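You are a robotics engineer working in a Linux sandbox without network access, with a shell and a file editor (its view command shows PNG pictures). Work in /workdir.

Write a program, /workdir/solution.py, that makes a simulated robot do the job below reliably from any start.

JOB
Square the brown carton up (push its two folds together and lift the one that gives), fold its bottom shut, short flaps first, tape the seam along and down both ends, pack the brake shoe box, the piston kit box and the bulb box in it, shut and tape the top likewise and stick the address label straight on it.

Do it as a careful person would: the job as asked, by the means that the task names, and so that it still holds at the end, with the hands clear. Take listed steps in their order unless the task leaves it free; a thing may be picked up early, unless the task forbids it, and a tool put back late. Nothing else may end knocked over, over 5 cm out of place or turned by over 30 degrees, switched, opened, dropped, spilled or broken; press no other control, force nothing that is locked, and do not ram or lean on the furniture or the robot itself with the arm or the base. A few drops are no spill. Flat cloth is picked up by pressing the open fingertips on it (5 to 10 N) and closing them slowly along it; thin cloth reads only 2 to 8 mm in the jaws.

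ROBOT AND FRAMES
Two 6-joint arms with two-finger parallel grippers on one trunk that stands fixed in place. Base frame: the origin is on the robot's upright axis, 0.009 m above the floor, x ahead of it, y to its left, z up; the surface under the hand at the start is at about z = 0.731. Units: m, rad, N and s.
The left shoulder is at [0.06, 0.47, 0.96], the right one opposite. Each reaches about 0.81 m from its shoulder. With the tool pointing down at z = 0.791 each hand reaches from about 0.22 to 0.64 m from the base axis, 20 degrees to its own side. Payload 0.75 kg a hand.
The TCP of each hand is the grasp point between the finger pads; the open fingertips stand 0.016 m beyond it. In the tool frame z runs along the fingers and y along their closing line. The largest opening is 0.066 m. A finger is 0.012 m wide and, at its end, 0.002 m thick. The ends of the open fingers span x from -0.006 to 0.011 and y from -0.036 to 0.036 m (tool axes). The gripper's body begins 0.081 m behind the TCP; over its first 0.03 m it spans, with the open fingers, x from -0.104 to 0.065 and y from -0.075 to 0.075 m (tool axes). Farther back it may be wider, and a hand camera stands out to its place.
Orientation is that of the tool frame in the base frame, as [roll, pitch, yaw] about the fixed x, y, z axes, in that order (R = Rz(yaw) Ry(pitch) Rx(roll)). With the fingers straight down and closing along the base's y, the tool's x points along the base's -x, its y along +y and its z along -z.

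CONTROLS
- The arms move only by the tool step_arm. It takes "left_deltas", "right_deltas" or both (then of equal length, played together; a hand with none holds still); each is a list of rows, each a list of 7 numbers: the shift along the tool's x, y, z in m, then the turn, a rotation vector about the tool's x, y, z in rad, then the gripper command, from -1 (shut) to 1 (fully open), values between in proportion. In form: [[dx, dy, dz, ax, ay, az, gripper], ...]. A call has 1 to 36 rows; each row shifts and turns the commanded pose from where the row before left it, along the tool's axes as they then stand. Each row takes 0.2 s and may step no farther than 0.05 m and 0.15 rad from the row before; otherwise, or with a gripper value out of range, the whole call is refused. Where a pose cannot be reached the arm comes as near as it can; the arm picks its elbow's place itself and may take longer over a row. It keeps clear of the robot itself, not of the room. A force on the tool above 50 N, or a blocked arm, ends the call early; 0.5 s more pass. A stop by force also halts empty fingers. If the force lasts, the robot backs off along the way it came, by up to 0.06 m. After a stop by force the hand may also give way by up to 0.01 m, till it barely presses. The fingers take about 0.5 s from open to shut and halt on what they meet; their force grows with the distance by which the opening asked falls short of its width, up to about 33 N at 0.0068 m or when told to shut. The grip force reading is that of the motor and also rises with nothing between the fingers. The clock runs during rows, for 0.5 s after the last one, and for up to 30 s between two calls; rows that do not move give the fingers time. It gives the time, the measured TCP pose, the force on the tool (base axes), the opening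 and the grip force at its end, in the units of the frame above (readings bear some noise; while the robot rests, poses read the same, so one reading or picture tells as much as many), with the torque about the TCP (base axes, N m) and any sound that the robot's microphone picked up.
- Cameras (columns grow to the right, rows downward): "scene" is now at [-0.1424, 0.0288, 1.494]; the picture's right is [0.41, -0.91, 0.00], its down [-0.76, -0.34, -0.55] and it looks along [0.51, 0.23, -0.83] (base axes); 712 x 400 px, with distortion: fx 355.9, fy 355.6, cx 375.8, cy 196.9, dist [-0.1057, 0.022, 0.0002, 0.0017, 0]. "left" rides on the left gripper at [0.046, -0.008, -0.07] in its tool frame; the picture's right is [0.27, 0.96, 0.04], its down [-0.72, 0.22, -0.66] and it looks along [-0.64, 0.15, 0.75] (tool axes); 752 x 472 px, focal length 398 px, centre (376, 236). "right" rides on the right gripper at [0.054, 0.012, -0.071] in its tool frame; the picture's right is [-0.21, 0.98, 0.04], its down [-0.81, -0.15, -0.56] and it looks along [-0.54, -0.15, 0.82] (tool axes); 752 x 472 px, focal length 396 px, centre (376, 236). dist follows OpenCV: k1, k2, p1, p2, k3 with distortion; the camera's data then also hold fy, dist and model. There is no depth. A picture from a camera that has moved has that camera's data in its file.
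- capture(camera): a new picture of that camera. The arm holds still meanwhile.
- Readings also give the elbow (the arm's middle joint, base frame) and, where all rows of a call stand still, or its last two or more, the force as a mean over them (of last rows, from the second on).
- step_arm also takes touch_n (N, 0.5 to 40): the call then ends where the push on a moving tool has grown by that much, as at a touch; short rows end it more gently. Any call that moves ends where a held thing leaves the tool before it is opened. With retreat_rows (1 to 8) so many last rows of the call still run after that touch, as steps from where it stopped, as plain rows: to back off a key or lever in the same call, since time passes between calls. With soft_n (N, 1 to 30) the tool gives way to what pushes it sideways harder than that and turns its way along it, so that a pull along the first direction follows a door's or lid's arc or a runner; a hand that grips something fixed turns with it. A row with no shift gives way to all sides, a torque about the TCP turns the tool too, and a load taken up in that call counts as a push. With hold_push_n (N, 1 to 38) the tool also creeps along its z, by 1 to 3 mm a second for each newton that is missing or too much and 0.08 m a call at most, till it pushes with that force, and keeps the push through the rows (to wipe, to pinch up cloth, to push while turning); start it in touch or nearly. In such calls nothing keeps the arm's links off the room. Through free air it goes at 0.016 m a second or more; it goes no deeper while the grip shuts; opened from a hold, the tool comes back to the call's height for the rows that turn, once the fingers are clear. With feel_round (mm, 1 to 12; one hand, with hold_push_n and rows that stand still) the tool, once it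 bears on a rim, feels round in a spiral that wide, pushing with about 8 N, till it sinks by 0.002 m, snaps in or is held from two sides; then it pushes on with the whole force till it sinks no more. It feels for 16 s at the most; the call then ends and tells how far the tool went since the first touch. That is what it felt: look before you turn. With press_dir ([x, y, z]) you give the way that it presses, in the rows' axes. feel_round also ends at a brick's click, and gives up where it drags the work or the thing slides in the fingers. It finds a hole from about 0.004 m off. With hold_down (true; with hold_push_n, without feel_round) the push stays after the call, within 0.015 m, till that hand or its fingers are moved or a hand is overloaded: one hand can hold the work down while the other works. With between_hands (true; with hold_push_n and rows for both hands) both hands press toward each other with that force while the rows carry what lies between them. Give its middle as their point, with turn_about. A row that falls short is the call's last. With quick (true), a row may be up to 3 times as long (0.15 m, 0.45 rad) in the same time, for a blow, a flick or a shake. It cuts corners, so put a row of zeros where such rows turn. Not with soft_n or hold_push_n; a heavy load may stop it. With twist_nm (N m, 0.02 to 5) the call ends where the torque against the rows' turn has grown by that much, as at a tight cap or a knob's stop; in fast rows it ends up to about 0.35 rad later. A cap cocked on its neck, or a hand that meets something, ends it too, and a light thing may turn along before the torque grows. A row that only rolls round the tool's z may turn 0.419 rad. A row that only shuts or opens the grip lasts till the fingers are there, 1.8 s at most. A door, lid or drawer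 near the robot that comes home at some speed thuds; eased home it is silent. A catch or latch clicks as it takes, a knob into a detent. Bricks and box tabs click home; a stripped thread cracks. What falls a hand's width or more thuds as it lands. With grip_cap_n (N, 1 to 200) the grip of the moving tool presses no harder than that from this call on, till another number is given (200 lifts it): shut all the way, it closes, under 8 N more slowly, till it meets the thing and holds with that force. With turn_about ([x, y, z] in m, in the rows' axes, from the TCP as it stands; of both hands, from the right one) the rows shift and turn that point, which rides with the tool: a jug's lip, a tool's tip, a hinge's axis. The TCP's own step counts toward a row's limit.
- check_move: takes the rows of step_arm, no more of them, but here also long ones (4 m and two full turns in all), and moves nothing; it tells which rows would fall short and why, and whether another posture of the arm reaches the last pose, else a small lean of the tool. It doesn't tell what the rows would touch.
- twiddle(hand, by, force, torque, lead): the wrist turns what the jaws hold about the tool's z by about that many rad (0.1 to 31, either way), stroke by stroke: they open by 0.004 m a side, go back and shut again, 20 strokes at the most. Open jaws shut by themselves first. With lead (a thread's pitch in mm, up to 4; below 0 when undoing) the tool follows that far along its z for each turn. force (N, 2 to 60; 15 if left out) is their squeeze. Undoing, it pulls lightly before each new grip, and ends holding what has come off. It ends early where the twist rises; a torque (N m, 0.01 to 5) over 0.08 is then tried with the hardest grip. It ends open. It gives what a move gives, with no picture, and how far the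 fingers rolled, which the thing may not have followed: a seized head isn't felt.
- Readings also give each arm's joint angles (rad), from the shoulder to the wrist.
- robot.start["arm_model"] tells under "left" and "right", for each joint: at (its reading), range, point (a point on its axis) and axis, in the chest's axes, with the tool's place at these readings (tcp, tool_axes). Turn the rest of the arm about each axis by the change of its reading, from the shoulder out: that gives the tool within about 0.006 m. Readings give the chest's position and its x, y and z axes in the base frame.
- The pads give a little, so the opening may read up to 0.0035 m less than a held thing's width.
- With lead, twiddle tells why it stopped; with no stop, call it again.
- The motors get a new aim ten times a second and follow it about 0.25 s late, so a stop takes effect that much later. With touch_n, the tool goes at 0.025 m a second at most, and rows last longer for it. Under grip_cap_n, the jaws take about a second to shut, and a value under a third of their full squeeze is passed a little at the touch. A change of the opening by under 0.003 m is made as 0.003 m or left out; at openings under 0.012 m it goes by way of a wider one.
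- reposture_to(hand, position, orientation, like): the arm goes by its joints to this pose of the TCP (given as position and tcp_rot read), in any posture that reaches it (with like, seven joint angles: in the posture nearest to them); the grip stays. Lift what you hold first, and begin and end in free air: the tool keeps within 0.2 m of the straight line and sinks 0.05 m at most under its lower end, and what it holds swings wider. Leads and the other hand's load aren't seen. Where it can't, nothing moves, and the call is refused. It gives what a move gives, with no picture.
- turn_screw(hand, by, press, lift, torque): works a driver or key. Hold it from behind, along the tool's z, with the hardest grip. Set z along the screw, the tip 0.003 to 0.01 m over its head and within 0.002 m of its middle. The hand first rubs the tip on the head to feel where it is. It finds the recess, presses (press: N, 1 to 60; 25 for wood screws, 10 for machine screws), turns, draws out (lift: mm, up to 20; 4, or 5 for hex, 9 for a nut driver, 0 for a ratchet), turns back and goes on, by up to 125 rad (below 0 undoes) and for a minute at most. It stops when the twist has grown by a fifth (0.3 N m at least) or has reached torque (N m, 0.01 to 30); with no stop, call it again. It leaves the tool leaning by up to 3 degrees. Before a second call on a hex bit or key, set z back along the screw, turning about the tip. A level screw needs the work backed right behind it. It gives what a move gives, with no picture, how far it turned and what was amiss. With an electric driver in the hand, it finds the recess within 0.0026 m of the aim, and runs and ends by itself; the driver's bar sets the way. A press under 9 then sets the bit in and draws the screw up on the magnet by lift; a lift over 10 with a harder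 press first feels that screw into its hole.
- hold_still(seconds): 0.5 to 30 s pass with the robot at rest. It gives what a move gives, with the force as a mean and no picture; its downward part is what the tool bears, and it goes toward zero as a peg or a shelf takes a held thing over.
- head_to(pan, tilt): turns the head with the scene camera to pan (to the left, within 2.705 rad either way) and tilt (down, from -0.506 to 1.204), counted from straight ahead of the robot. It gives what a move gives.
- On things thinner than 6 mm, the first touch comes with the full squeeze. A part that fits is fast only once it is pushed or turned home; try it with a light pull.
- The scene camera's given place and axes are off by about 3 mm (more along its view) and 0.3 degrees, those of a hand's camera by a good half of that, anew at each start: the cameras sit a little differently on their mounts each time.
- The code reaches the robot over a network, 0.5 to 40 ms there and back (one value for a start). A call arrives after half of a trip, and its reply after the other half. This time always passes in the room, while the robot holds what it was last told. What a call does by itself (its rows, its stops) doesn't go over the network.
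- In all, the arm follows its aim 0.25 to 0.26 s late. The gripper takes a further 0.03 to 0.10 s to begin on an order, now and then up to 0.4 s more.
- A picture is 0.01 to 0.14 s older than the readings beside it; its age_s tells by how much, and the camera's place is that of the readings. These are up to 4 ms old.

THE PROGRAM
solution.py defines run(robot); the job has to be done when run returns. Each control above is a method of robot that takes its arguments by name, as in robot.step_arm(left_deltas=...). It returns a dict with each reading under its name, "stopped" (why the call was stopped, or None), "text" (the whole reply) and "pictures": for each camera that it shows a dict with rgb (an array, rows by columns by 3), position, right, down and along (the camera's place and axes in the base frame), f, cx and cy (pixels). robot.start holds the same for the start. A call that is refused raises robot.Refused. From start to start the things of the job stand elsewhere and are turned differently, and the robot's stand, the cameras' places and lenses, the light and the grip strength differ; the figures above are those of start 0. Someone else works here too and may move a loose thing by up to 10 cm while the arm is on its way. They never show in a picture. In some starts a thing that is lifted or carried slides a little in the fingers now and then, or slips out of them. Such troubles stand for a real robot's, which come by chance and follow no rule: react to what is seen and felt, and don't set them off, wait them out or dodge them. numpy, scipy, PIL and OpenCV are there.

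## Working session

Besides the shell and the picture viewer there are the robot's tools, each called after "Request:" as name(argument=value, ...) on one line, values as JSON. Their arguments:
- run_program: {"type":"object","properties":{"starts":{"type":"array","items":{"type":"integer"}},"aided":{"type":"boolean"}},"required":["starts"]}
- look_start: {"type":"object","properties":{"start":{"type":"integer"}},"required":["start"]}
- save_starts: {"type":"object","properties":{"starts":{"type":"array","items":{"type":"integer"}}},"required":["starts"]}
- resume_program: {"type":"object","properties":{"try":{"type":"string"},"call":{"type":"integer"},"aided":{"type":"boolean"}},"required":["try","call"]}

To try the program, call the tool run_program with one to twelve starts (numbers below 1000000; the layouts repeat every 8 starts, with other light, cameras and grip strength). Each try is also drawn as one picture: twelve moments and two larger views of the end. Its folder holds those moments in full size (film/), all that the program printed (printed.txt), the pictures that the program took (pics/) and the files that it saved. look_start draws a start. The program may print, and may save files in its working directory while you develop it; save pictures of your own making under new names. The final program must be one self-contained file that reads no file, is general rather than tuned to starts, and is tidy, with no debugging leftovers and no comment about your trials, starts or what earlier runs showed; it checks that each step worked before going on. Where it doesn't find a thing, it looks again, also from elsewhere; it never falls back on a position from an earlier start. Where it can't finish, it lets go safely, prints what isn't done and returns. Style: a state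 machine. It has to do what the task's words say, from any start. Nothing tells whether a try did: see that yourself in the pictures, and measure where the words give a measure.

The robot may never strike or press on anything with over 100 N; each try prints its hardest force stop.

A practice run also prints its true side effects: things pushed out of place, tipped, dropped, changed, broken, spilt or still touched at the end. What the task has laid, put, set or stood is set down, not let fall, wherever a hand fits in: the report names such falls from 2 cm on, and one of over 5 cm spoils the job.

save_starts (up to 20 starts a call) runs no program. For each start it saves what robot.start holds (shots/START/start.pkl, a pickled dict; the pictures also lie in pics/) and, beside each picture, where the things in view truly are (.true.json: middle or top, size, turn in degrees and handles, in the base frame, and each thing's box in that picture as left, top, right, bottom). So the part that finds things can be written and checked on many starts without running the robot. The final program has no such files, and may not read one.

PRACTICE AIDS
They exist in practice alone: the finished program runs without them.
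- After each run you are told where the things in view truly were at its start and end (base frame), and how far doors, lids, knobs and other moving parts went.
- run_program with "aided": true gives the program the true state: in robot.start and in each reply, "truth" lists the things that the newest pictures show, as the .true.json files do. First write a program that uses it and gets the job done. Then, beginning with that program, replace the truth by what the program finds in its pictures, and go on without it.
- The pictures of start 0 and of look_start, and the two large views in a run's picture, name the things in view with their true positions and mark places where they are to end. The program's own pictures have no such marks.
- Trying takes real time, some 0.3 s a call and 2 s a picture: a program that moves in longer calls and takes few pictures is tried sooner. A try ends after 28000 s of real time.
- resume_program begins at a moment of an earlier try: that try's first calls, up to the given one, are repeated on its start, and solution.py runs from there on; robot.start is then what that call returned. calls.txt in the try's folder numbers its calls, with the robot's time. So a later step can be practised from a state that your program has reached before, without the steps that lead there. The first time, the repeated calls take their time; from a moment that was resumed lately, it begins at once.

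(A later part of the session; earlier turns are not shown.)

```bash
cd /workdir && sed -n 575,760p p/d_job.py
```

```text
        arms.line(0.004, left=arms.pressing('left', spread, -Z * 14))
        note('pressed', 'scene', I_(1000 * (arms.pose('left').p - spread.p) @ carton.R))  #D
        require(self.rests_on('left', spread), 'the long flaps are not held shut')
        arms.line(0.01, right=arms.pose('right').back(0.05).moved(carton.R[:, 0] * 0.02))
        arms.swing(right=arms.aim['right'] - vec(0.6, 0.1, 0, 0, 0, 0))
        arms.swing(right=PARK['right'])
        return 'take_gun'

    def take_gun(self):
        arms, gun = self.arms, self.eyes.follow(self.gun)
        arms.swing(right=gun_grip(gun, 0.034).back(0.2))
        arms.line(right=gun_grip(gun).back(0.09))
        gun = self.eyes.confirm(gun, 'right', 0.015)
        grip = gun_grip(gun)
        arms.line(right=grip.back(0.06))
        arms.line(0.01, right=grip.back(0.003), rest=2)
        higher = arms.feel_down('right', 5) + GUN_THICKNESS / 2 - gun.p[2]
        note('around', None, round(higher, 4))  #D
        require(abs(higher) < 0.009, 'the fingers have not come down on the table beside the tape gun')
        gun = gun.varied(vec(0, 0, higher, 0))
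        arms.line(0.003, right=gun_grip(gun), rest=2)
        note('eased', None)  #D
        if not (self.gun_place and gun.near(self.gun, 0.03, 15)):
            self.gun_place = self.gun = gun
        if arms.jaws('right', 0) > 0.021:  # only the fingertips have reached the handle
            arms.jaws('right', 0.034)
            arms.line(0.003, right=gun_grip(gun).back(-0.003), rest=2)
        require(0.015 < arms.jaws('right', 0) < 0.025, 'the jaws have missed the handle of the tape gun')
        arms.load['right'] = (GUN_GRIP.inverse().at(*GUN_BALANCE), GUN_WEIGHT)
        arms.sweep(lambda s: {'right': gun_raised(gun, s, GUN_PICK)}, 22)
        require(arms.width('right') > 0.015, 'the tape gun has slipped out')
        return 'right_gun'

    def swing_gun(self, *poses):
        """Takes the gun to the first of the poses; it is turned high up, since it may hang low."""
        target = best_posture('right', list(poses))
        if self.arms.aim['right'][4] < 0:
            for posture in WRIST_FLIP[::-1]:
                self.arms.swing(right=posture)
        for roll in (self.arms.aim['right'][5], target[5]):
            log('  inhand', inhand(self))  #D
            self.arms.swing(right=vec(*GUN_ALOFT, roll))
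        log('  inhand', inhand(self))  #D
        self.arms.swing(right=list(poses))

    def right_gun(self):
        """Its weight may have swivelled the gun in the jaws: the hand turns back while the gun's side rests against the carton."""
        arms, carton = self.arms, self.look()
        first = roomiest('right', [gun_beside(carton, 1, off, 0.03) for off in (0.06, 0.045, 0.035)], [], 0.02)
        self.swing_gun(first, gun_beside(carton, 0))
        arms.line(0.01, right=gun_beside(carton, 1, 0.005))
        note('beside', 'right', inhand(self))  #D
        arms.sweep(lambda s: {'right': gun_beside(carton, 1 - s)}, 20, rest=3)
        note('righted', 'right', inhand(self))  #D
        arms.line(right=gun_beside(carton, 0, 0.015, 0.01))
        arms.line(right=gun_beside(carton, 0, 0.02, 0.1))
        log('  inhand', inhand(self))  #D
        for posture in WRIST_FLIP:  # the gun hangs plumb all along this way, so it stays as it is in the jaws
            arms.swing(right=posture)
        return 'tape'

    def tape(self):
        """Rolls up the right end, along the seam and down the left end, and tips the gun onto its blade to cut."""
        arms, lid = self.arms, self.look().lid()
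        u, w = lid.R[:, 0], lid.R[:, 1]
        end, top = LENGTH / 2 + CARD + ROLLER_RADIUS, ROLLER_RADIUS
        bias, now = np.zeros(3), [end + 0.03, 0.03, -30, 0, 0]

        def at(along, height, lean_deg, push_u, push_z):
            seam = lid.moved(lid.R @ bias)
            grip = gun_at(seam, along, height, lean_deg) @ GUN_GRIP
            return {'right': arms.pressing('right', grip, u * push_u + Z * push_z, seam.at(along, 0, height))}

        def roller():
            return self.held_gun().at(*GUN_ROLLER)

        def roll(*key, step=0.005, rest=1, feel=None):
            count = 1 + int(max(norm(np.subtract(key, now)[:2]) / step, abs(key[2] - now[2]) / 3))
            arms.sweep(lambda s: at(*mix(now, key, s)), count, rest)
            now[:] = key
            TAPE.append(f"{I_([key[0]*1000, key[1]*1000])}>{I_(roller() * 1000 - vec(key[0], 0, key[1]) * 1000)}{'!' * (arms.width('right') > 0.02)}{''.join(w[0] for w in ' '.join(SPY.snd).split())}{trueroller(self)}"); SPY.snd = []  #D
            require(arms.width('right') < 0.024 and abs(roller()[0] - key[0] - bias[0]) < 0.02, 'the roller has caught on the carton')
            if feel is not None:
                bias[feel] = np.clip((roller() - vec(key[0], 0, key[1]))[feel], -0.013, 0.013)

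        def first_lean(height):
            """As steep as leaves the tape roll clear of the table."""
            return np.interp(lid.p[2] + height - self.table.p[2], [0.064, 0.125], [-59, -87])

        def steer():
            """Pressed down, the gun settles toward the near side in the jaws; the hand allows for as much of that as the seam permits."""
            aside = roller_aside(self.eyes.view('left'), lid.at(now[0], bias[1], now[1]), w)
            if aside is not None:
                bias[1] = np.clip(ROLLER_DRIFT, -0.007 - aside, 0.01 - aside)
            return aside

        def hang(per_opening):
            """How far the roller has sunk because a weak grip has been pried open."""
            return np.clip(per_opening * (arms.width('right') - width - 0.0003), 0, 0.025)

        def press_left_end(height):
            height += hang(14)
            roll(-end, height, steepest_lean(arms, lid, height), 5.5, 0, rest=3, feel=0)

        arms.swing(right=[gun_at(lid, *key) @ GUN_GRIP for key in (now[:3], (end, -0.04, -70), (0, 0, 10), (-end, -0.04, 60))])
        askew = steer()
        require(askew is not None and abs(askew) < 0.027, 'the tape gun does not hang straight in the jaws')
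        roll(end + 0.02, -0.041, first_lean(-0.041), 0, 0, step=0.015)
        width = arms.width('right')
        for height in (-0.043, -0.04, -0.026, -0.012, -0.003):
            sunk = hang(20)
            roll(end - sunk / 10, height + sunk, first_lean(height) - deg(sunk / 0.2), -5, 0, rest=3, feel=0)
            bias[1] += (ROLLER_DRIFT - bias[1]) / 3.5
        roll(end + 0.004, top + 0.02, -45, 0, 0)
        bias[0] /= 2
        for along, over in ((0.101, 0.02), (0.086, 0.008)):
            roll(along + 0.002, top + over, 5, 0, 0)
            steer()
            roll(along, top, 5, 0, -6, rest=3, feel=2)
        for along in (0.07, 0.05):
            steer()
            roll(along, top, 5, 0, -8, feel=2)
        askew = steer() or 0
        arms.line(0.01, left=arms.pose('left').moved(Z * 0.04 - u * 0.01))
        arms.swing(left=steady(lid, 0.03))
        arms.line(0.005, left=arms.pressing('left', steady(lid, 0), -Z * 16))
        note('hold')  #D
        for along in (0, -0.06, -0.095):
            roll(along, top, 8, 0, -9, feel=2)
        note('try')  #D
        roll(now[0] - roller()[0] - 0.103, top, 8, 0, -9, rest=2)
        roll(min(-0.108, roller()[0]), top + 0.002, 20, 0, 0)
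        bias[:] = 0.003 - 0.5 * bias[2], ROLLER_DRIFT - askew / 2, 0.3 * bias[2]
        roll(-end - 0.017, top, 50, 0, -1)
        arms.line(0.005, left=arms.pressing('left', steady(lid, 0), -Z * 20))
        width, rips, unfelt = arms.width('right'), arms.sounds['rip'], bias[0]
        sinking = np.interp(arms.reply['right_gripper_force'], [22, 30], [0.007, 0])
        for first in sinking - vec(0.009, 0.016, 0.003):
            if arms.sounds['rip'] == rips:  # the tape is heard unrolling once it has taken round the corner
                bias[0] = unfelt
                roll(-end - 0.017, first + 0.002, steepest_lean(arms, lid, first) - 9, 0, 0)  # the arm only sinks from here on
                for height in (first, first - 0.002, sinking - 0.024):
                    press_left_end(height)
        for height in (-0.037, -0.05):
            press_left_end(height)
        note('end', 'scene', now[2])  #D
        roll(-end, now[1], 30, 3, 0, rest=3)
        return 'lift_gun'

    def lift_gun(self):
        """Takes the gun off the carton from wherever its roller is, and then the left hand."""
        arms, lid, gun = self.arms, self.carton.lid(), self.held_gun()
        along, _, height = gun.at(*GUN_ROLLER)
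        keys = [(along, height, deg(np.arcsin(gun.R[0, 0]))), (1.22 * along, height + 0.004, -200 * along),
                (1.35 * along, 0.06, -120 * along), (0.1, 0.1, 0)]
        for a, b in zip(keys, keys[1:]):
            arms.sweep(lambda s: {'right': gun_at(lid, *mix(a, b, s)) @ GUN_GRIP}, 12)
        arms.line(0.01, left=arms.pose('left').moved(Z * 0.05))
        return 'put_gun'

    def put_gun(self):
        """Between its two uses the gun lies a little aside if it is in the way; in the end it is back in its place."""
        arms, span = self.arms, np.vstack(self.gun_place.blocks())[:, 1]
        aside = np.clip(span.max() + 0.35, 0, max(0.04, span.min() + 0.49))
        self.gun = self.gun_place if self.upright else self.gun_place.varied(vec(0, -aside, 0, 0))
        arms.swing(left=PARK['left'])
        self.swing_gun(gun_raised(self.gun, 1, GUN_GRIP))
        arms.sweep(lambda s: {'right': gun_raised(self.gun, 1 - s, GUN_GRIP)}, 22, rest=2)
        arms.jaws('right', 0.034)
        arms.line(right=gun_grip(self.gun).back(0.2))
        arms.swing(right=PARK['right'])
        return 'check_tape'

    def check_tape(self):
        arms, lid = self.arms, self.look().lid()
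        on_top = tape_runs(self.eyes.view(), lid.at(-0.102, 0, 0), lid.at(0.102, 0, 0), lid.R[:, 1])
        edges = {hand: lid.at(SIDE[hand] * (LENGTH / 2 + CARD), 0, 0) for hand in HANDS}
        arms.swing(**{hand: viewing(hand, edges[hand] - Z * 0.03, aside_deg, 38, 0, 0.22) for hand, aside_deg in zip(HANDS, (0, 50))})
        on_ends = [tape_runs(self.eyes.view(hand), edge - Z * 0.01, edge - Z * 0.032, lid.R[:, 1]) for hand, edge in edges.items()]
        arms.swing(**PARK)
        require(on_top and all(on_ends), 'the tape does not run along the whole seam and down both ends')
        self.steps_done += 1
        return 'take_label' if self.upright else 'tip_over'

    def tip_over(self):
        self.carry(REST_PLACE, (75, 12, 12, 0.015), (-15, 12, 12, 0.03),
```

```bash
cd /workdir && cat runs/154_start126/printed.txt | cut -c1-200 | head -40; sed -n 55,125p runs/154_start126/log.txt | cut -c1-260
```

```text
tape: the roller has caught on the carton
take_gun: the tape gun is not to be seen as it should stand
take_gun: the tape gun is not to be seen as it should stand
take_gun: the tape gun is not to be seen as it should stand
take_gun: the tape gun is not to be seen as it should stand
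take_gun: the tape gun is not to be seen as it should stand
Not done: shut and tape the top; stick the label on
  [36] open l(377,-58,939) lag(-5,-1,-10) F(2,1,-1) w52 | 0,6,0
  [36] pressed l(372,-61,932) lag(-7,4,-26) F(1,4,17) w52 | 0,4,0
== 9 take_gun call 157 t=325
  [37] look tape (420,-478,764,-29) by(0,0,0) 0 0.80 r(329,-351,1121) lag(1,1,-1) F(1,1,-5) w0 | sq90 bb90 bf90 bl90 br90 tb-2 tf4 bro(318,-149,862)-59/90
  [38] look tape (417,-475,764,-28) by(-3,3,1) 0 1.00 r(357,-463,843) lag(0,1,0) F(1,-1,5) w34 | sq90 bb90 bf90 bl90 br90 tb-2 tf4 bro(318,-149,862)-59/90 confirm
   around r(353,-460,753) lag(0,0,-3) F(-10,0,23) w34 | 0.0014
   eased r(353,-459,753) lag(0,-1,1) F(2,-2,-4) w34 |
== 10 right_gun call 169 t=349
  [39] look carto(388,-107,861,-58) by(-4,-2,0) 89,90,94,94,90,5 0.95 r(418,-495,1055) lag(-1,1,-1) F(2,1,-10) w19 | sq90 bb90 bf90 bl90 br90 tb-2 tf4 bro(318,-149,862)-59/90 droop57
  inhand 
  inhand 
  inhand 
  [39] beside r(425,-245,1058) lag(0,2,1) F(12,2,-1) w18 | 
  [39] righted r(423,-243,1074) lag(-1,1,1) F(0,-2,-2) w18 | 
  inhand 
== 11 tape call 183 t=378
  [40] look carto(388,-107,861,-58) by(0,0,0) 89,90,96,97,90,5 0.95 r(582,-407,1310) lag(1,0,-2) F(12,2,0) w16 | sq90 bb90 bf90 bl90 br90 tb-2 tf4 bro(318,-149,862)-59/90 droop5
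  aside -5 0.33
  [41] TROUBLE the roller has caught on the carton r(589,-405,849) lag(-6,34,-1) F(15,-16,-15) w16 |
  roll 146,-41>0,10,-2 126,-43>20,12,1
== 12 recover call 188 t=388
  inhand 
  inhand 
  inhand 
== 13 check_place call 217 t=455
  [42] look carto(390,-106,861,-58) by(2,1,0) 89,53,91,52,88,3 0.92 l(330,349,1120) lag(0,1,0) F(0,0,0) w66 r(330,-351,1121) lag(0,1,-1) F(1,0,-5) w34 | sq90 bb53 bf53 bl87 br87 tf2 bro(320,-147,862)-59/90 rip snap
== 14 hold_flaps call 218 t=455
  [43] look carto(390,-106,861,-58) by(0,0,0) 89,53,94,52,88,3 0.92 | sq90 bb53 bf53 bl87 br87 tf2 bro(320,-147,862)-59/90
  [43] shut l(396,-46,931) lag(-6,0,-9) F(3,-2,10) w0 r(381,-148,930) lag(-4,-2,-13) F(-1,0,17) w0 | 0,6,-1 1,-1,2
  [44] look carto(392,-106,861,-58) by(2,0,0) 90,90,90,91,90,2 0.91 | sq90 bb90 bf90 bl90 br90 bro(321,-147,862)-59/90
  [44] open l(376,-59,937) lag(-5,1,-8) F(0,2,1) w52 | 1,5,-1
  [44] pressed l(372,-62,931) lag(-8,4,-25) F(1,3,14) w52 | 1,5,-1
== 15 take_gun call 230 t=480
  [45] look tape (433,-486,766,-29) by(16,-12,-1) 0 0.78 r(330,-350,1119) lag(0,0,1) F(2,0,-5) w0 | sq90 bb90 bf90 bl90 br90 tf3 bro(318,-149,862)-59/90
  [46] look tape (432,-485,766,-29) by(-1,1,1) 0 1.00 r(368,-472,843) lag(1,1,1) F(0,0,5) w34 | sq90 bb90 bf90 bl90 br90 tf3 bro(318,-149,862)-59/90 confirm
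   around r(368,-470,754) lag(1,0,-3) F(-4,0,13) w34 | 0.0007
   eased r(365,-470,753) lag(4,0,1) F(0,0,-6) w34 |
== 16 right_gun call 242 t=505
  [47] look carto(388,-107,861,-58) by(-4,-1,0) 89,90,94,93,90,5 0.95 r(431,-507,1057) lag(1,2,-2) F(1,0,-9) w20 | sq90 bb90 bf90 bl90 br90 tf3 bro(318,-149,862)-59/90 droop57
  inhand 
  inhand 
  inhand 
  [47] beside r(427,-245,1058) lag(0,3,1) F(13,3,-2) w20 | 
  [47] righted r(423,-243,1073) lag(-1,2,2) F(0,0,-1) w19 | 
  inhand 
== 17 tape call 256 t=534
  [48] look carto(389,-107,861,-58) by(0,0,0) 89,90,96,96,90,4 0.95 r(582,-406,1309) lag(1,-1,0) F(12,2,-1) w19 | sq90 bb90 bf90 bl90 br90 tf3 bro(318,-149,862)-59/90 droop-0
  aside 1 0.47
  aside 0 0.47
  aside -4 0.48
  aside -4 0.47
  aside -4 0.46
  aside -5 0.46
  [54] hold l(408,-10,926) lag(-1,6,-32) F(0,4,24) w0 r(441,-151,1139) lag(0,2,-13) F(-3,-5,4) w19 |
  [54] try r(359,-20,1141) lag(0,3,-18) F(-2,-8,5) w19 |
  [54] end l(409,-11,926) lag(-2,9,-39) F(0,4,30) w0 r(241,181,928) lag(11,-4,-3) F(-2,20,-10) w19 | 81
  roll 146,-41>1,8,-2 126,-43>0,8,-3r 126,-40>-1,8,-3 126,-26>-1,9,-5r 126,-12>-1,8,-4r 126,-3>-1,8,-4 130,32>-1,11,1 103,32>0,11,3 101,12>1,10,-1r 88,20>-1,10,1 86,12>1,10,0r 70,12>3,11,0r 50,12>4,10,0r 0,12>5,10,0r -60,12>4,10,0rr -95,12>5,10,1r -108,12>4,9,
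== 18 lift_gun call 294 t=608
== 19 put_gun call 298 t=620
  inhand 
  inhand 
  inhand 
== 20 check_tape call 312 t=661
  [55] look carto(392,-105,861,-58) by(3,1,0) 89,90,97,94,90,2 0.89 l(330,350,1119) lag(0,0,1) F(8,-4,4) w0 r(330,-352,1120) lag(0,2,0) F(2,0,-4) w34 | sq90 bb90 bf90 bl90 br90 bro(321,-147,862)-59/90
  tape 80,80,79,79,80,80,79,79,79,79,79,79,79,79,79,79,79,79,79,79,78,78,78,78,78,78,78,78,78,78,78,78,78,78,78,77
  tape 80,80,80,80,80
  tape 86,86,85,85,85
== 21 tip_over call 318 t=669
  [59] look carto(392,-105,861,-58) by(0,0,0) 89,90,98,94,90,2 0.89 l(330,350,1119) lag(0,0,1) F(1,-1,-5) w66 r(330,-350,1120) lag(0,0,0) F(2,1,-4) w66 | sq90 bb90 bf90 bl90 br90 bro(321,-147,862)-59/90
  [60] look carto(392,-105,861,-58) by(0,0,0) 89,90,98,94,90,2 0.88 l(270,20,979) lag(0,-1,0) F(1,-1,3) w43 r(449,-270,981) lag(1,0,-2) F(2,2,3) w43 | sq90 bb90 bf90 bl90 br90 bro(321,-147,862)-59/90 confirm
   squeezed l(293,-15,878) lag(0,-4,8) F(-7,15,-5) w43 r(429,-236,877) lag(-10,13,1) F(13,-11,-7) w43 |
```

```bash
cd /workdir && sed -n 111,111p runs/154_start126/log.txt | cut -c250-900; grep -nE "^==|look tape|TROUBLE|tape *\(" runs/154_start126/log.txt | sed -n 28,80p | cut -c1-250
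```

```text
108,12>4,9,1r -108,14>0,9,2 -144,12>1,11,-3 -144,0>1,16,1 -126,-2>6,17,0r -126,-4>7,15,-2 -126,-17>7,12,-1r -126,-37>6,10,-2r -126,-50>7,10,2 -126,-50>7,11,4s
122:== 21 tip_over call 318 t=669
129:== 22 set_upright call 341 t=718
136:== 23 pick_box call 364 t=768
146:== 24 place_box call 375 t=783
153:== 25 check_box call 387 t=812
156:== 26 pick_box call 389 t=812
165:== 27 place_box call 399 t=828
172:== 28 check_box call 411 t=856
175:== 29 pick_box call 413 t=856
182:== 30 fetch_box call 421 t=869
184:== 31 pick_box call 425 t=879
192:== 32 place_box call 434 t=894
199:== 33 check_box call 446 t=924
202:== 34 shift call 448 t=924
209:== 35 fold_short call 467 t=964
218:== 36 fold_far call 480 t=996
223:== 37 fold_near call 493 t=1027
228:== 38 hold_flaps call 507 t=1055
234:== 39 take_gun call 523 t=1086
235:  [108] look tape (521,-543,766,-31) by(104,-68,-3) 0 0.26 r(330,-351,1122) lag(0,1,-2) F(1,1,-4) w0 | sq90 tb90 tf90 tl90 tr90 bro(479,-83,788)-61/90
236:  [109] look tape (508,-538,766,-29) by(92,-63,-1) 0 0.29 | sq90 tb90 tf90 tl90 tr90 bro(479,-83,788)-61/90
237:  [110] look tape (499,-567,766,-46) by(82,-92,-18) 0 0.32 | sq90 tb90 tf90 tl90 tr90 bro(479,-83,788)-61/90
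238:  [110] TROUBLE the tape gun is not to be seen as it should stand |
239:== 40 recover call 530 t=1097
240:== 41 check_place call 542 t=1118
242:== 42 hold_flaps call 543 t=1118
248:== 43 take_gun call 555 t=1144
249:  [114] look tape (505,-565,766,-46) by(89,-91,-18) 0 0.32 r(330,-350,1121) lag(0,0,-1) F(1,1,-4) w0 | sq90 tb90 tf90 tl90 tr90 bro(479,-83,788)-61/90
250:  [115] look tape (513,-541,766,-29) by(96,-67,-1) 0 0.29 | sq90 tb90 tf90 tl90 tr90 bro(479,-83,788)-61/90
251:  [116] look tape (590,-576,766,127) by(173,-101,155) 0 0.31 | sq90 tb90 tf90 tl90 tr90 bro(479,-83,788)-61/90
252:  [116] TROUBLE the tape gun is not to be seen as it should stand |
253:== 44 recover call 562 t=1155
254:== 45 check_place call 574 t=1177
256:== 46 hold_flaps call 575 t=1177
262:== 47 take_gun call 587 t=1202
263:  [120] look tape (520,-542,766,-31) by(104,-67,-3) 0 0.28 r(330,-351,1120) lag(0,1,0) F(2,0,-5) w0 | sq89 tb90 tf90 tl90 tr90 bro(479,-83,788)-61/90
264:  [121] look tape (513,-541,766,-29) by(96,-67,-1) 0 0.30 | sq89 tb90 tf90 tl90 tr90 bro(479,-83,788)-61/90
265:  [122] look tape (500,-569,766,-47) by(83,-94,-18) 0 0.29 | sq89 tb90 tf90 tl90 tr90 bro(479,-83,788)-61/90
266:  [122] TROUBLE the tape gun is not to be seen as it should stand |
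267:== 48 recover call 594 t=1213
268:== 49 check_place call 606 t=1235
270:== 50 hold_flaps call 607 t=1235
276:== 51 take_gun call 619 t=1260
277:  [126] look tape (520,-542,766,-31) by(104,-68,-3) 0 0.28 r(329,-351,1121) lag(1,1,-1) F(2,0,-4) w0 | sq89 tb90 tf90 tl90 tr90 bro(479,-83,788)-61/90
278:  [127] look tape (498,-570,766,-47) by(81,-95,-19) 0 0.22 | sq89 tb90 tf90 tl90 tr90 bro(479,-83,788)-61/90
279:  [128] look tape (589,-575,766,127) by(172,-100,155) 0 0.29 | sq89 tb90 tf90 tl90 tr90 bro(479,-83,788)-61/90
280:  [128] TROUBLE the tape gun is not to be seen as it should stand |
281:== 52 recover call 626 t=1271
282:== 53 check_place call 638 t=1293
284:== 54 hold_flaps call 639 t=1293
290:== 55 take_gun call 651 t=1318
291:  [132] look tape (520,-542,766,-31) by(103,-68,-3) 0 0.30 r(330,-351,1121) lag(0,1,-1) F(1,0,-5) w0 | sq89 tb90 tf90 tl90 tr90 bro(479,-83,788)-61/90
292:  [133] look tape (587,-575,766,127) by(170,-101,155) 0 0.27 | sq89 tb90 tf90 tl90 tr90 bro(479,-83,788)-61/90
```

View /workdir/runs/154_start126/film.png

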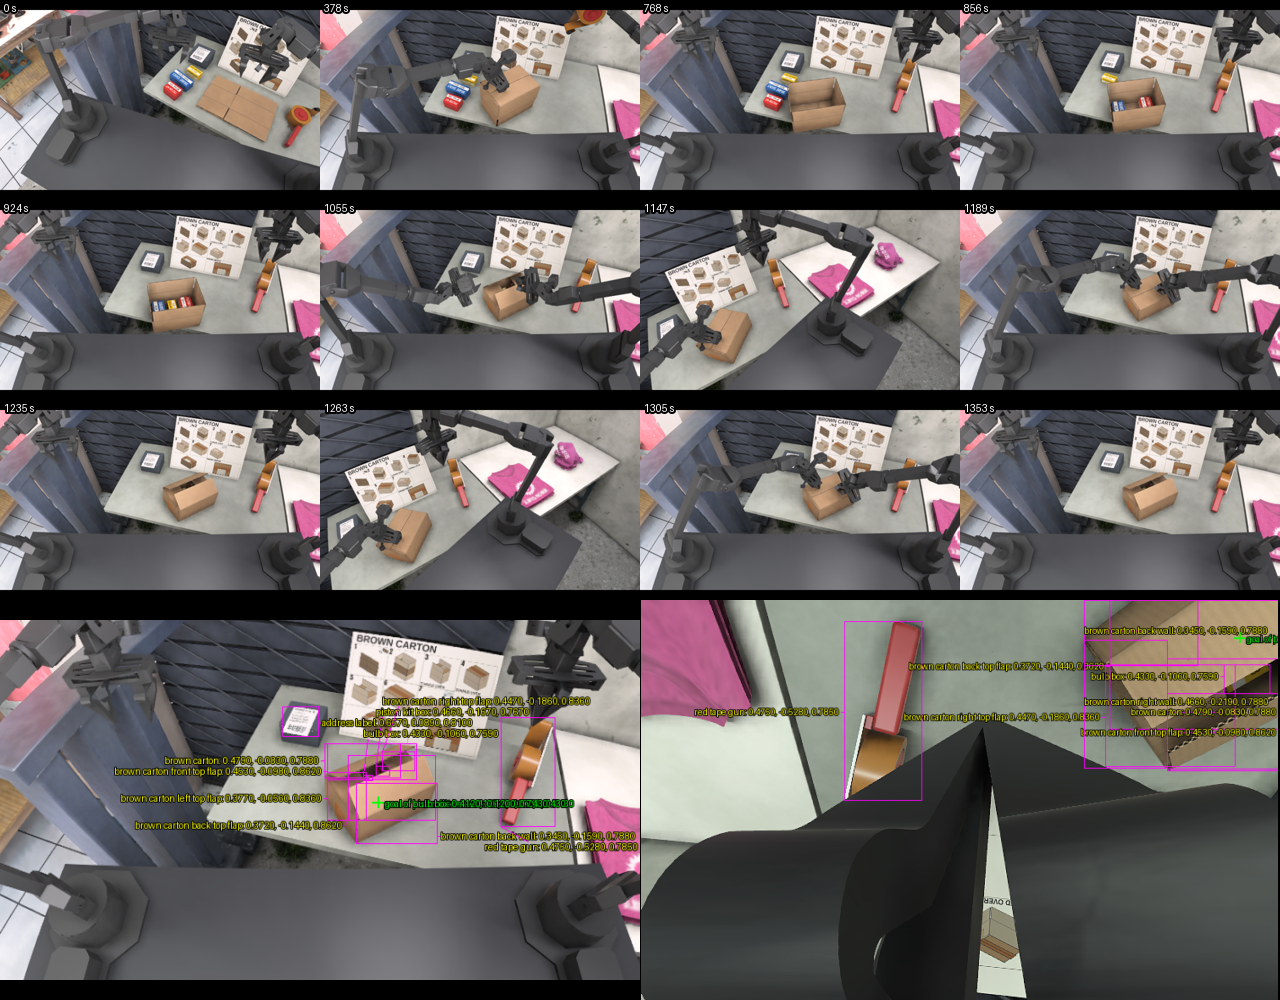

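```bash
cd /workdir && sed -n 1,110p p/d_job.py && grep -n "GUN" p/b_things.py p/a_geom.py p/c_eyes.py
```

```text
# ---------------------------------------------------------------- the job

PARK = {hand: Pose(vec(0.33, -0.35 * SIDE[hand], 1.12), axes(-Z, -X)) for hand in HANDS}
VIEWPOINTS = ((0, 55, 0, 0.36), (-35, 55, 10, 0.3), (-30, 65, 80, 0.3), (0, 75, 130, 0.3), (20, 60, 60, 0.22), (35, 55, -10, 0.3),
              (30, 65, -80, 0.3), (0, 75, -130, 0.3), (-20, 60, -60, 0.22))
STAND_PLACE = ((0.395, 0.021), (-0.115, 0.03), (rad(-59), 0.05))
FOLDING_DRIFT = vec(0.002, -0.005, 0, rad(3))
WORK_PLACE = ((0.4, 0.018), (-0.12, 0.03), (rad(-59), 0.03))
REST_PLACE = ((0.38, 0.05), (-0.08, 0.08), (rad(-75), 0.2))
PACK_PLACE = ((0.35, 0.05), (-0.04, 0.06), (rad(-90), 0.17))
FOLD_SPANS = ((0, 0.053), (0.01, 0.036), (-0.01, 0.036), (0.018, 0.02), (-0.018, 0.02))
SHIFTING = (0, 13, 13, 0.033), (0, 13, 13, 0)
GUN_ALOFT = rad([0, 0, 70, 0, 110])
WRIST_FLIP = rad([[4, 8, 65, 111, 107, -68], [4, 8, 65, 90, 12, -91], [4, 8, 65, 90, -12, -91], [10, -5, 96, 27, -17, -27]])
CREASED = (48, 87, 40, 87)
SQUEEZE, CROSSING, MOST_DROOP_DEG, ROLLER_DRIFT = 13, 0.23, 50, 0.01
GUN_SPARE = 0.088  # with less reach to spare, the shoulder cannot lift the tape gun
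STEPS = ('square the carton up', 'shut and tape the bottom', 'pack the boxes', 'shut and tape the top', 'stick the label on')
SHUTTING = ('true_up', 'fold_short', 'fold_far', 'fold_near', 'hold_flaps', 'take_gun', 'right_gun', 'tape', 'check_tape')
PACKING = ('pick_box', 'free_box', 'fetch_box', 'place_box')
STEP_BACK = {**dict.fromkeys(SHUTTING, 'check_place'), 'square': 'check_square', 'lift_gun': 'check_tape', 'put_gun': 'check_tape',
             **dict.fromkeys(PACKING, 'check_box'), 'lay_label': 'find_label', 'check_label': 'find_label'}


def clamp(middle, yaw, roll_deg, dips_deg, clearance, gap=0.043):
    """Both hands' fingertips on the end walls; they hold only while the dips stay under about 16 degrees."""
    along = level(yaw)
    up, poses = turn(along, rad(roll_deg)) @ Z, {}
    for hand, dip in zip(HANDS, rad(dips_deg)):
        inward = -SIDE[hand] * along
        spot = middle - inward * (LENGTH / 2 + CARD + clearance + 0.006 * abs(sin(dip)))
        poses[hand] = fingertips(spot, axes(inward * cos(dip) - up * sin(dip), -up), gap)
    return poses


def pinch(carton, hand, side, angle_deg, gap=None):
    """The hand at its own end of a long flap that stands at that angle."""
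    flap = carton.flap(side, rad(angle_deg))
    inward = -SIDE[hand] * carton.R[:, 0]
    R = axes(inward * cos(rad(22)) - flap.R[:, 2] * sin(rad(22)), -flap.R[:, 2])
    return fingertips(flap.at(0, 0, 0.048) - inward * (LENGTH / 2 - 0.022), R, gap)


def on_edge(flap, R):
    """The shut hand with the back of its lower finger on a flap's edge."""
    return Pose(flap.at(0, -CARD / 2, FLAP) + R @ vec(0.007, 0.0065 * np.sign(R[2, 1]), -0.003), R, 0)


def on_near_flap(carton, angle_deg, off=0.0):
    R = axes(dipped(carton.R[:, 1], 45 + angle_deg / 7), -carton.R[:, 0])
    return fingertips(carton.flap(NEAR, rad(angle_deg)).at(0.026, -CARD / 2 - off, 0.056), R, 0)


def on_far_flap(carton, angle_deg, off=0.0, gap=0.0, lean_deg=14):
    """The left hand's far finger on the far flap; as the jaws open, the other one passes over the seam."""
    u, flap = carton.R[:, 0], carton.flap(FAR, rad(angle_deg))
    R = turn(u, rad(-lean_deg)) @ axes(dipped(u, 62), -Z)
    return fingertips(flap.at(0.05, -CARD / 2 - off, 0.049), R, gap, x=0.009, y=gap / 2 + 0.001)


def gun_grip(gun, gap=None, hold=GUN_PICK):
    """The right hand on the handle, a little askew if the wrist could not turn far enough otherwise."""
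    grip = Pose(gun.p, gun.R) @ hold
    return roomiest('right', [Pose(grip.p, turn(Z, skew) @ grip.R, gap) for skew in rad([0, 4, -4, 8, -8])], [])


def gun_raised(gun, share, hold):
    """The way up from the table: an arc about the gun's head, which may stay down as it swivels in the jaws, then straight on."""
    angle, arm = min(1.6 * share ** 2, rad(MOST_DROOP_DEG)), GUN_ROLLER[0] - GUN_PIVOT[0]
    return gun_grip(gun, None, hold).moved(arm * (gun.R[:, 0] * (1 - cos(angle)) + Z * (sin(angle) + 1.6 * share ** 2 - angle)))


def gun_at(lid, along, height, lean_deg):
    """The gun's pose for a place of the roller, leaning the way it travels; at steep leans it tilts to keep the wrist off the deck."""
    lid = lid @ nudge(vec(0, 0, 0, -rad(np.interp(lean_deg, [50, 70], [0, 6])), 0, 0), -Z * 0.035)
    R = lid.R @ turn(Y, -rad(lean_deg)) @ np.column_stack([-Z, X, -Y])
    return Pose(lid.at(along, 0, height) - R @ GUN_ROLLER, R)


def gun_beside(carton, droop, off=0.0, up=0.0):
    """The right hand with the gun's side against the carton's right end, if the gun droops by that share of the most it can."""
    wall = Pose(carton.at(LENGTH / 2 + CARD + GUN_THICKNESS / 2 + off, -0.04, 0), turn(Z, rad(84)) @ carton.R)
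    return gun_at(wall, 0, up, 10) @ swivel(-rad(MOST_DROOP_DEG + 15) * droop) @ GUN_GRIP


def steepest_lean(arms, lid, height):
    """The farther the handle leans at the left end, the less the roller's push pries the jaws open."""
    def margin(lean_deg):
        pose = gun_at(lid, -LENGTH / 2 - CARD - ROLLER_RADIUS, height, lean_deg) @ GUN_GRIP
        off_deck = min(room('right', hand, []) for hand in (pose, arms.as_read('right', pose)))
        return min(0.005, off_deck - 0.005, spare_reach('right', pose) - GUN_SPARE)

    return max(range(86, 58, -1), key=margin)


def steady(lid, up):
    """The left hand near the lid's far corner, out of the gun's way."""
    away = lid.R @ level(rad(126))
    return fingertips(lid.at(-0.065, 0.054, up), axes(dipped(-away, 48), np.cross(Z, away)), 0)


def on_label(lid, along, up=0.0):
    return fingertips(lid.at(along, 0, up), axes(dipped(-lid.R[:, 0], 64), -Z), 0.04, x=0.009)


def viewing(hand, target, aside_deg, dip_deg, roll_deg, away):
    """The hand pose from which its camera sees a target above the fingers."""
    sight = dipped(level(heading(target - SHOULDER[hand]) + SIDE[hand] * rad(aside_deg)), dip_deg)
    R = turn(sight, SIDE[hand] * rad(roll_deg)) @ axes(sight, -Z) @ turn(Y, rad(28))
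    return Pose(target - sight * away - R @ vec(0.05, 0, -0.07), R, WIDE)
p/b_things.py:6:GUN_PIVOT, GUN_PICK = vec(-0.06, -0.017, 0), Pose(vec(-0.063, -0.017, -0.012), np.diag([1.0, -1, -1]))
p/b_things.py:7:GUN_GRIP = nudge(vec(-0.004, 0, 0, 0, rad(15), 0), GUN_PIVOT) @ GUN_PICK
p/b_things.py:8:GUN_ROLLER, ROLLER_RADIUS, GUN_THICKNESS = vec(0.141, -0.05, 0), 0.0125, 0.058
p/b_things.py:9:GUN_BALANCE, GUN_WEIGHT = vec(0.035, 0.01, 0), 3.5
p/b_things.py:191:        return [solid(self, (x, y, 0), (length, width, GUN_THICKNESS)) for x, y, length, width in parts]
p/b_things.py:195:    return nudge(vec(0, 0, 0, 0, angle, 0), GUN_PIVOT)
p/c_eyes.py:315:        for guess in (Gun(middle + vec(0.03, -0.35, GUN_THICKNESS / 2), np.eye(3)),
```

```bash
cd /workdir && sed -n 160,220p runs/154_start126/calls.txt | cut -c1-200; echo ...; sed -n 236,260p runs/154_start126/calls.txt | cut -c1-200; echo ...; sed -n 292,318p runs/154_start126/calls.txt | cut -c1-200; ls runs/154_start126/pics | sed -n 35,65p | tr '\n' ' '
```

```text
160 334.3 s step_arm
161 334.3 s capture
162 335.7 s step_arm
163 337.8 s step_arm
164 339.0 s step_arm
165 340.1 s step_arm
166 341.4 s step_arm
167 342.9 s step_arm
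168 344.3 s step_arm
169 349.4 s step_arm
170 349.5 s capture
171 351.3 s step_arm
172 353.6 s step_arm
173 355.7 s step_arm
174 357.9 s step_arm
175 363.0 s step_arm
176 364.2 s step_arm
177 366.3 s step_arm
178 368.4 s step_arm
179 372.0 s step_arm
180 373.1 s step_arm
181 374.3 s reposture_to
182 375.4 s step_arm
183 378.1 s step_arm
184 378.1 s capture
185 381.4 s step_arm
186 381.4 s capture
187 386.2 s step_arm
188 388.3 s step_arm
189 391.7 s step_arm
190 394.8 s step_arm
191 398.0 s step_arm
192 400.3 s step_arm
193 401.2 s step_arm
194 402.1 s step_arm
195 403.1 s step_arm
196 404.0 s step_arm
197 405.5 s step_arm
198 406.5 s step_arm
199 407.4 s step_arm
200 408.3 s step_arm
201 411.4 s step_arm
202 414.4 s step_arm
203 416.5 s step_arm
204 419.3 s step_arm
205 420.4 s step_arm
206 421.6 s reposture_to
207 422.7 s step_arm
208 426.4 s step_arm
209 430.6 s step_arm
210 434.1 s step_arm
211 435.9 s step_arm
212 441.2 s step_arm
213 442.6 s step_arm
214 446.1 s step_arm
215 451.9 s step_arm
216 453.0 s step_arm
217 455.4 s step_arm
218 455.4 s capture
219 455.5 s capture
220 459.3 s step_arm
...
236 493.3 s step_arm
237 494.4 s step_arm
238 495.6 s step_arm
239 496.9 s step_arm
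240 498.4 s step_arm
241 499.8 s step_arm
242 504.9 s step_arm
243 504.9 s capture
244 506.8 s step_arm
245 509.1 s step_arm
246 511.4 s step_arm
247 513.6 s step_arm
248 518.7 s step_arm
249 519.9 s step_arm
250 522.0 s step_arm
251 524.1 s step_arm
252 527.7 s step_arm
253 528.8 s step_arm
254 530.0 s reposture_to
255 531.1 s step_arm
256 533.9 s step_arm
257 533.9 s capture
258 537.1 s step_arm
259 537.1 s capture
260 541.9 s step_arm
...
292 601.5 s step_arm
293 603.2 s step_arm
294 608.0 s step_arm
295 611.2 s step_arm
296 614.3 s step_arm
297 617.5 s step_arm
298 620.0 s step_arm
299 623.3 s step_arm
300 625.5 s step_arm
301 628.2 s step_arm
302 629.4 s step_arm
303 630.5 s reposture_to
304 631.6 s step_arm
305 635.4 s step_arm
306 639.5 s step_arm
307 643.1 s step_arm
308 644.8 s step_arm
309 650.2 s step_arm
310 651.5 s step_arm
311 655.1 s step_arm
312 660.8 s step_arm
313 660.8 s capture
314 660.9 s capture
315 664.7 s step_arm
316 664.7 s capture
317 664.8 s capture
318 668.6 s step_arm
```

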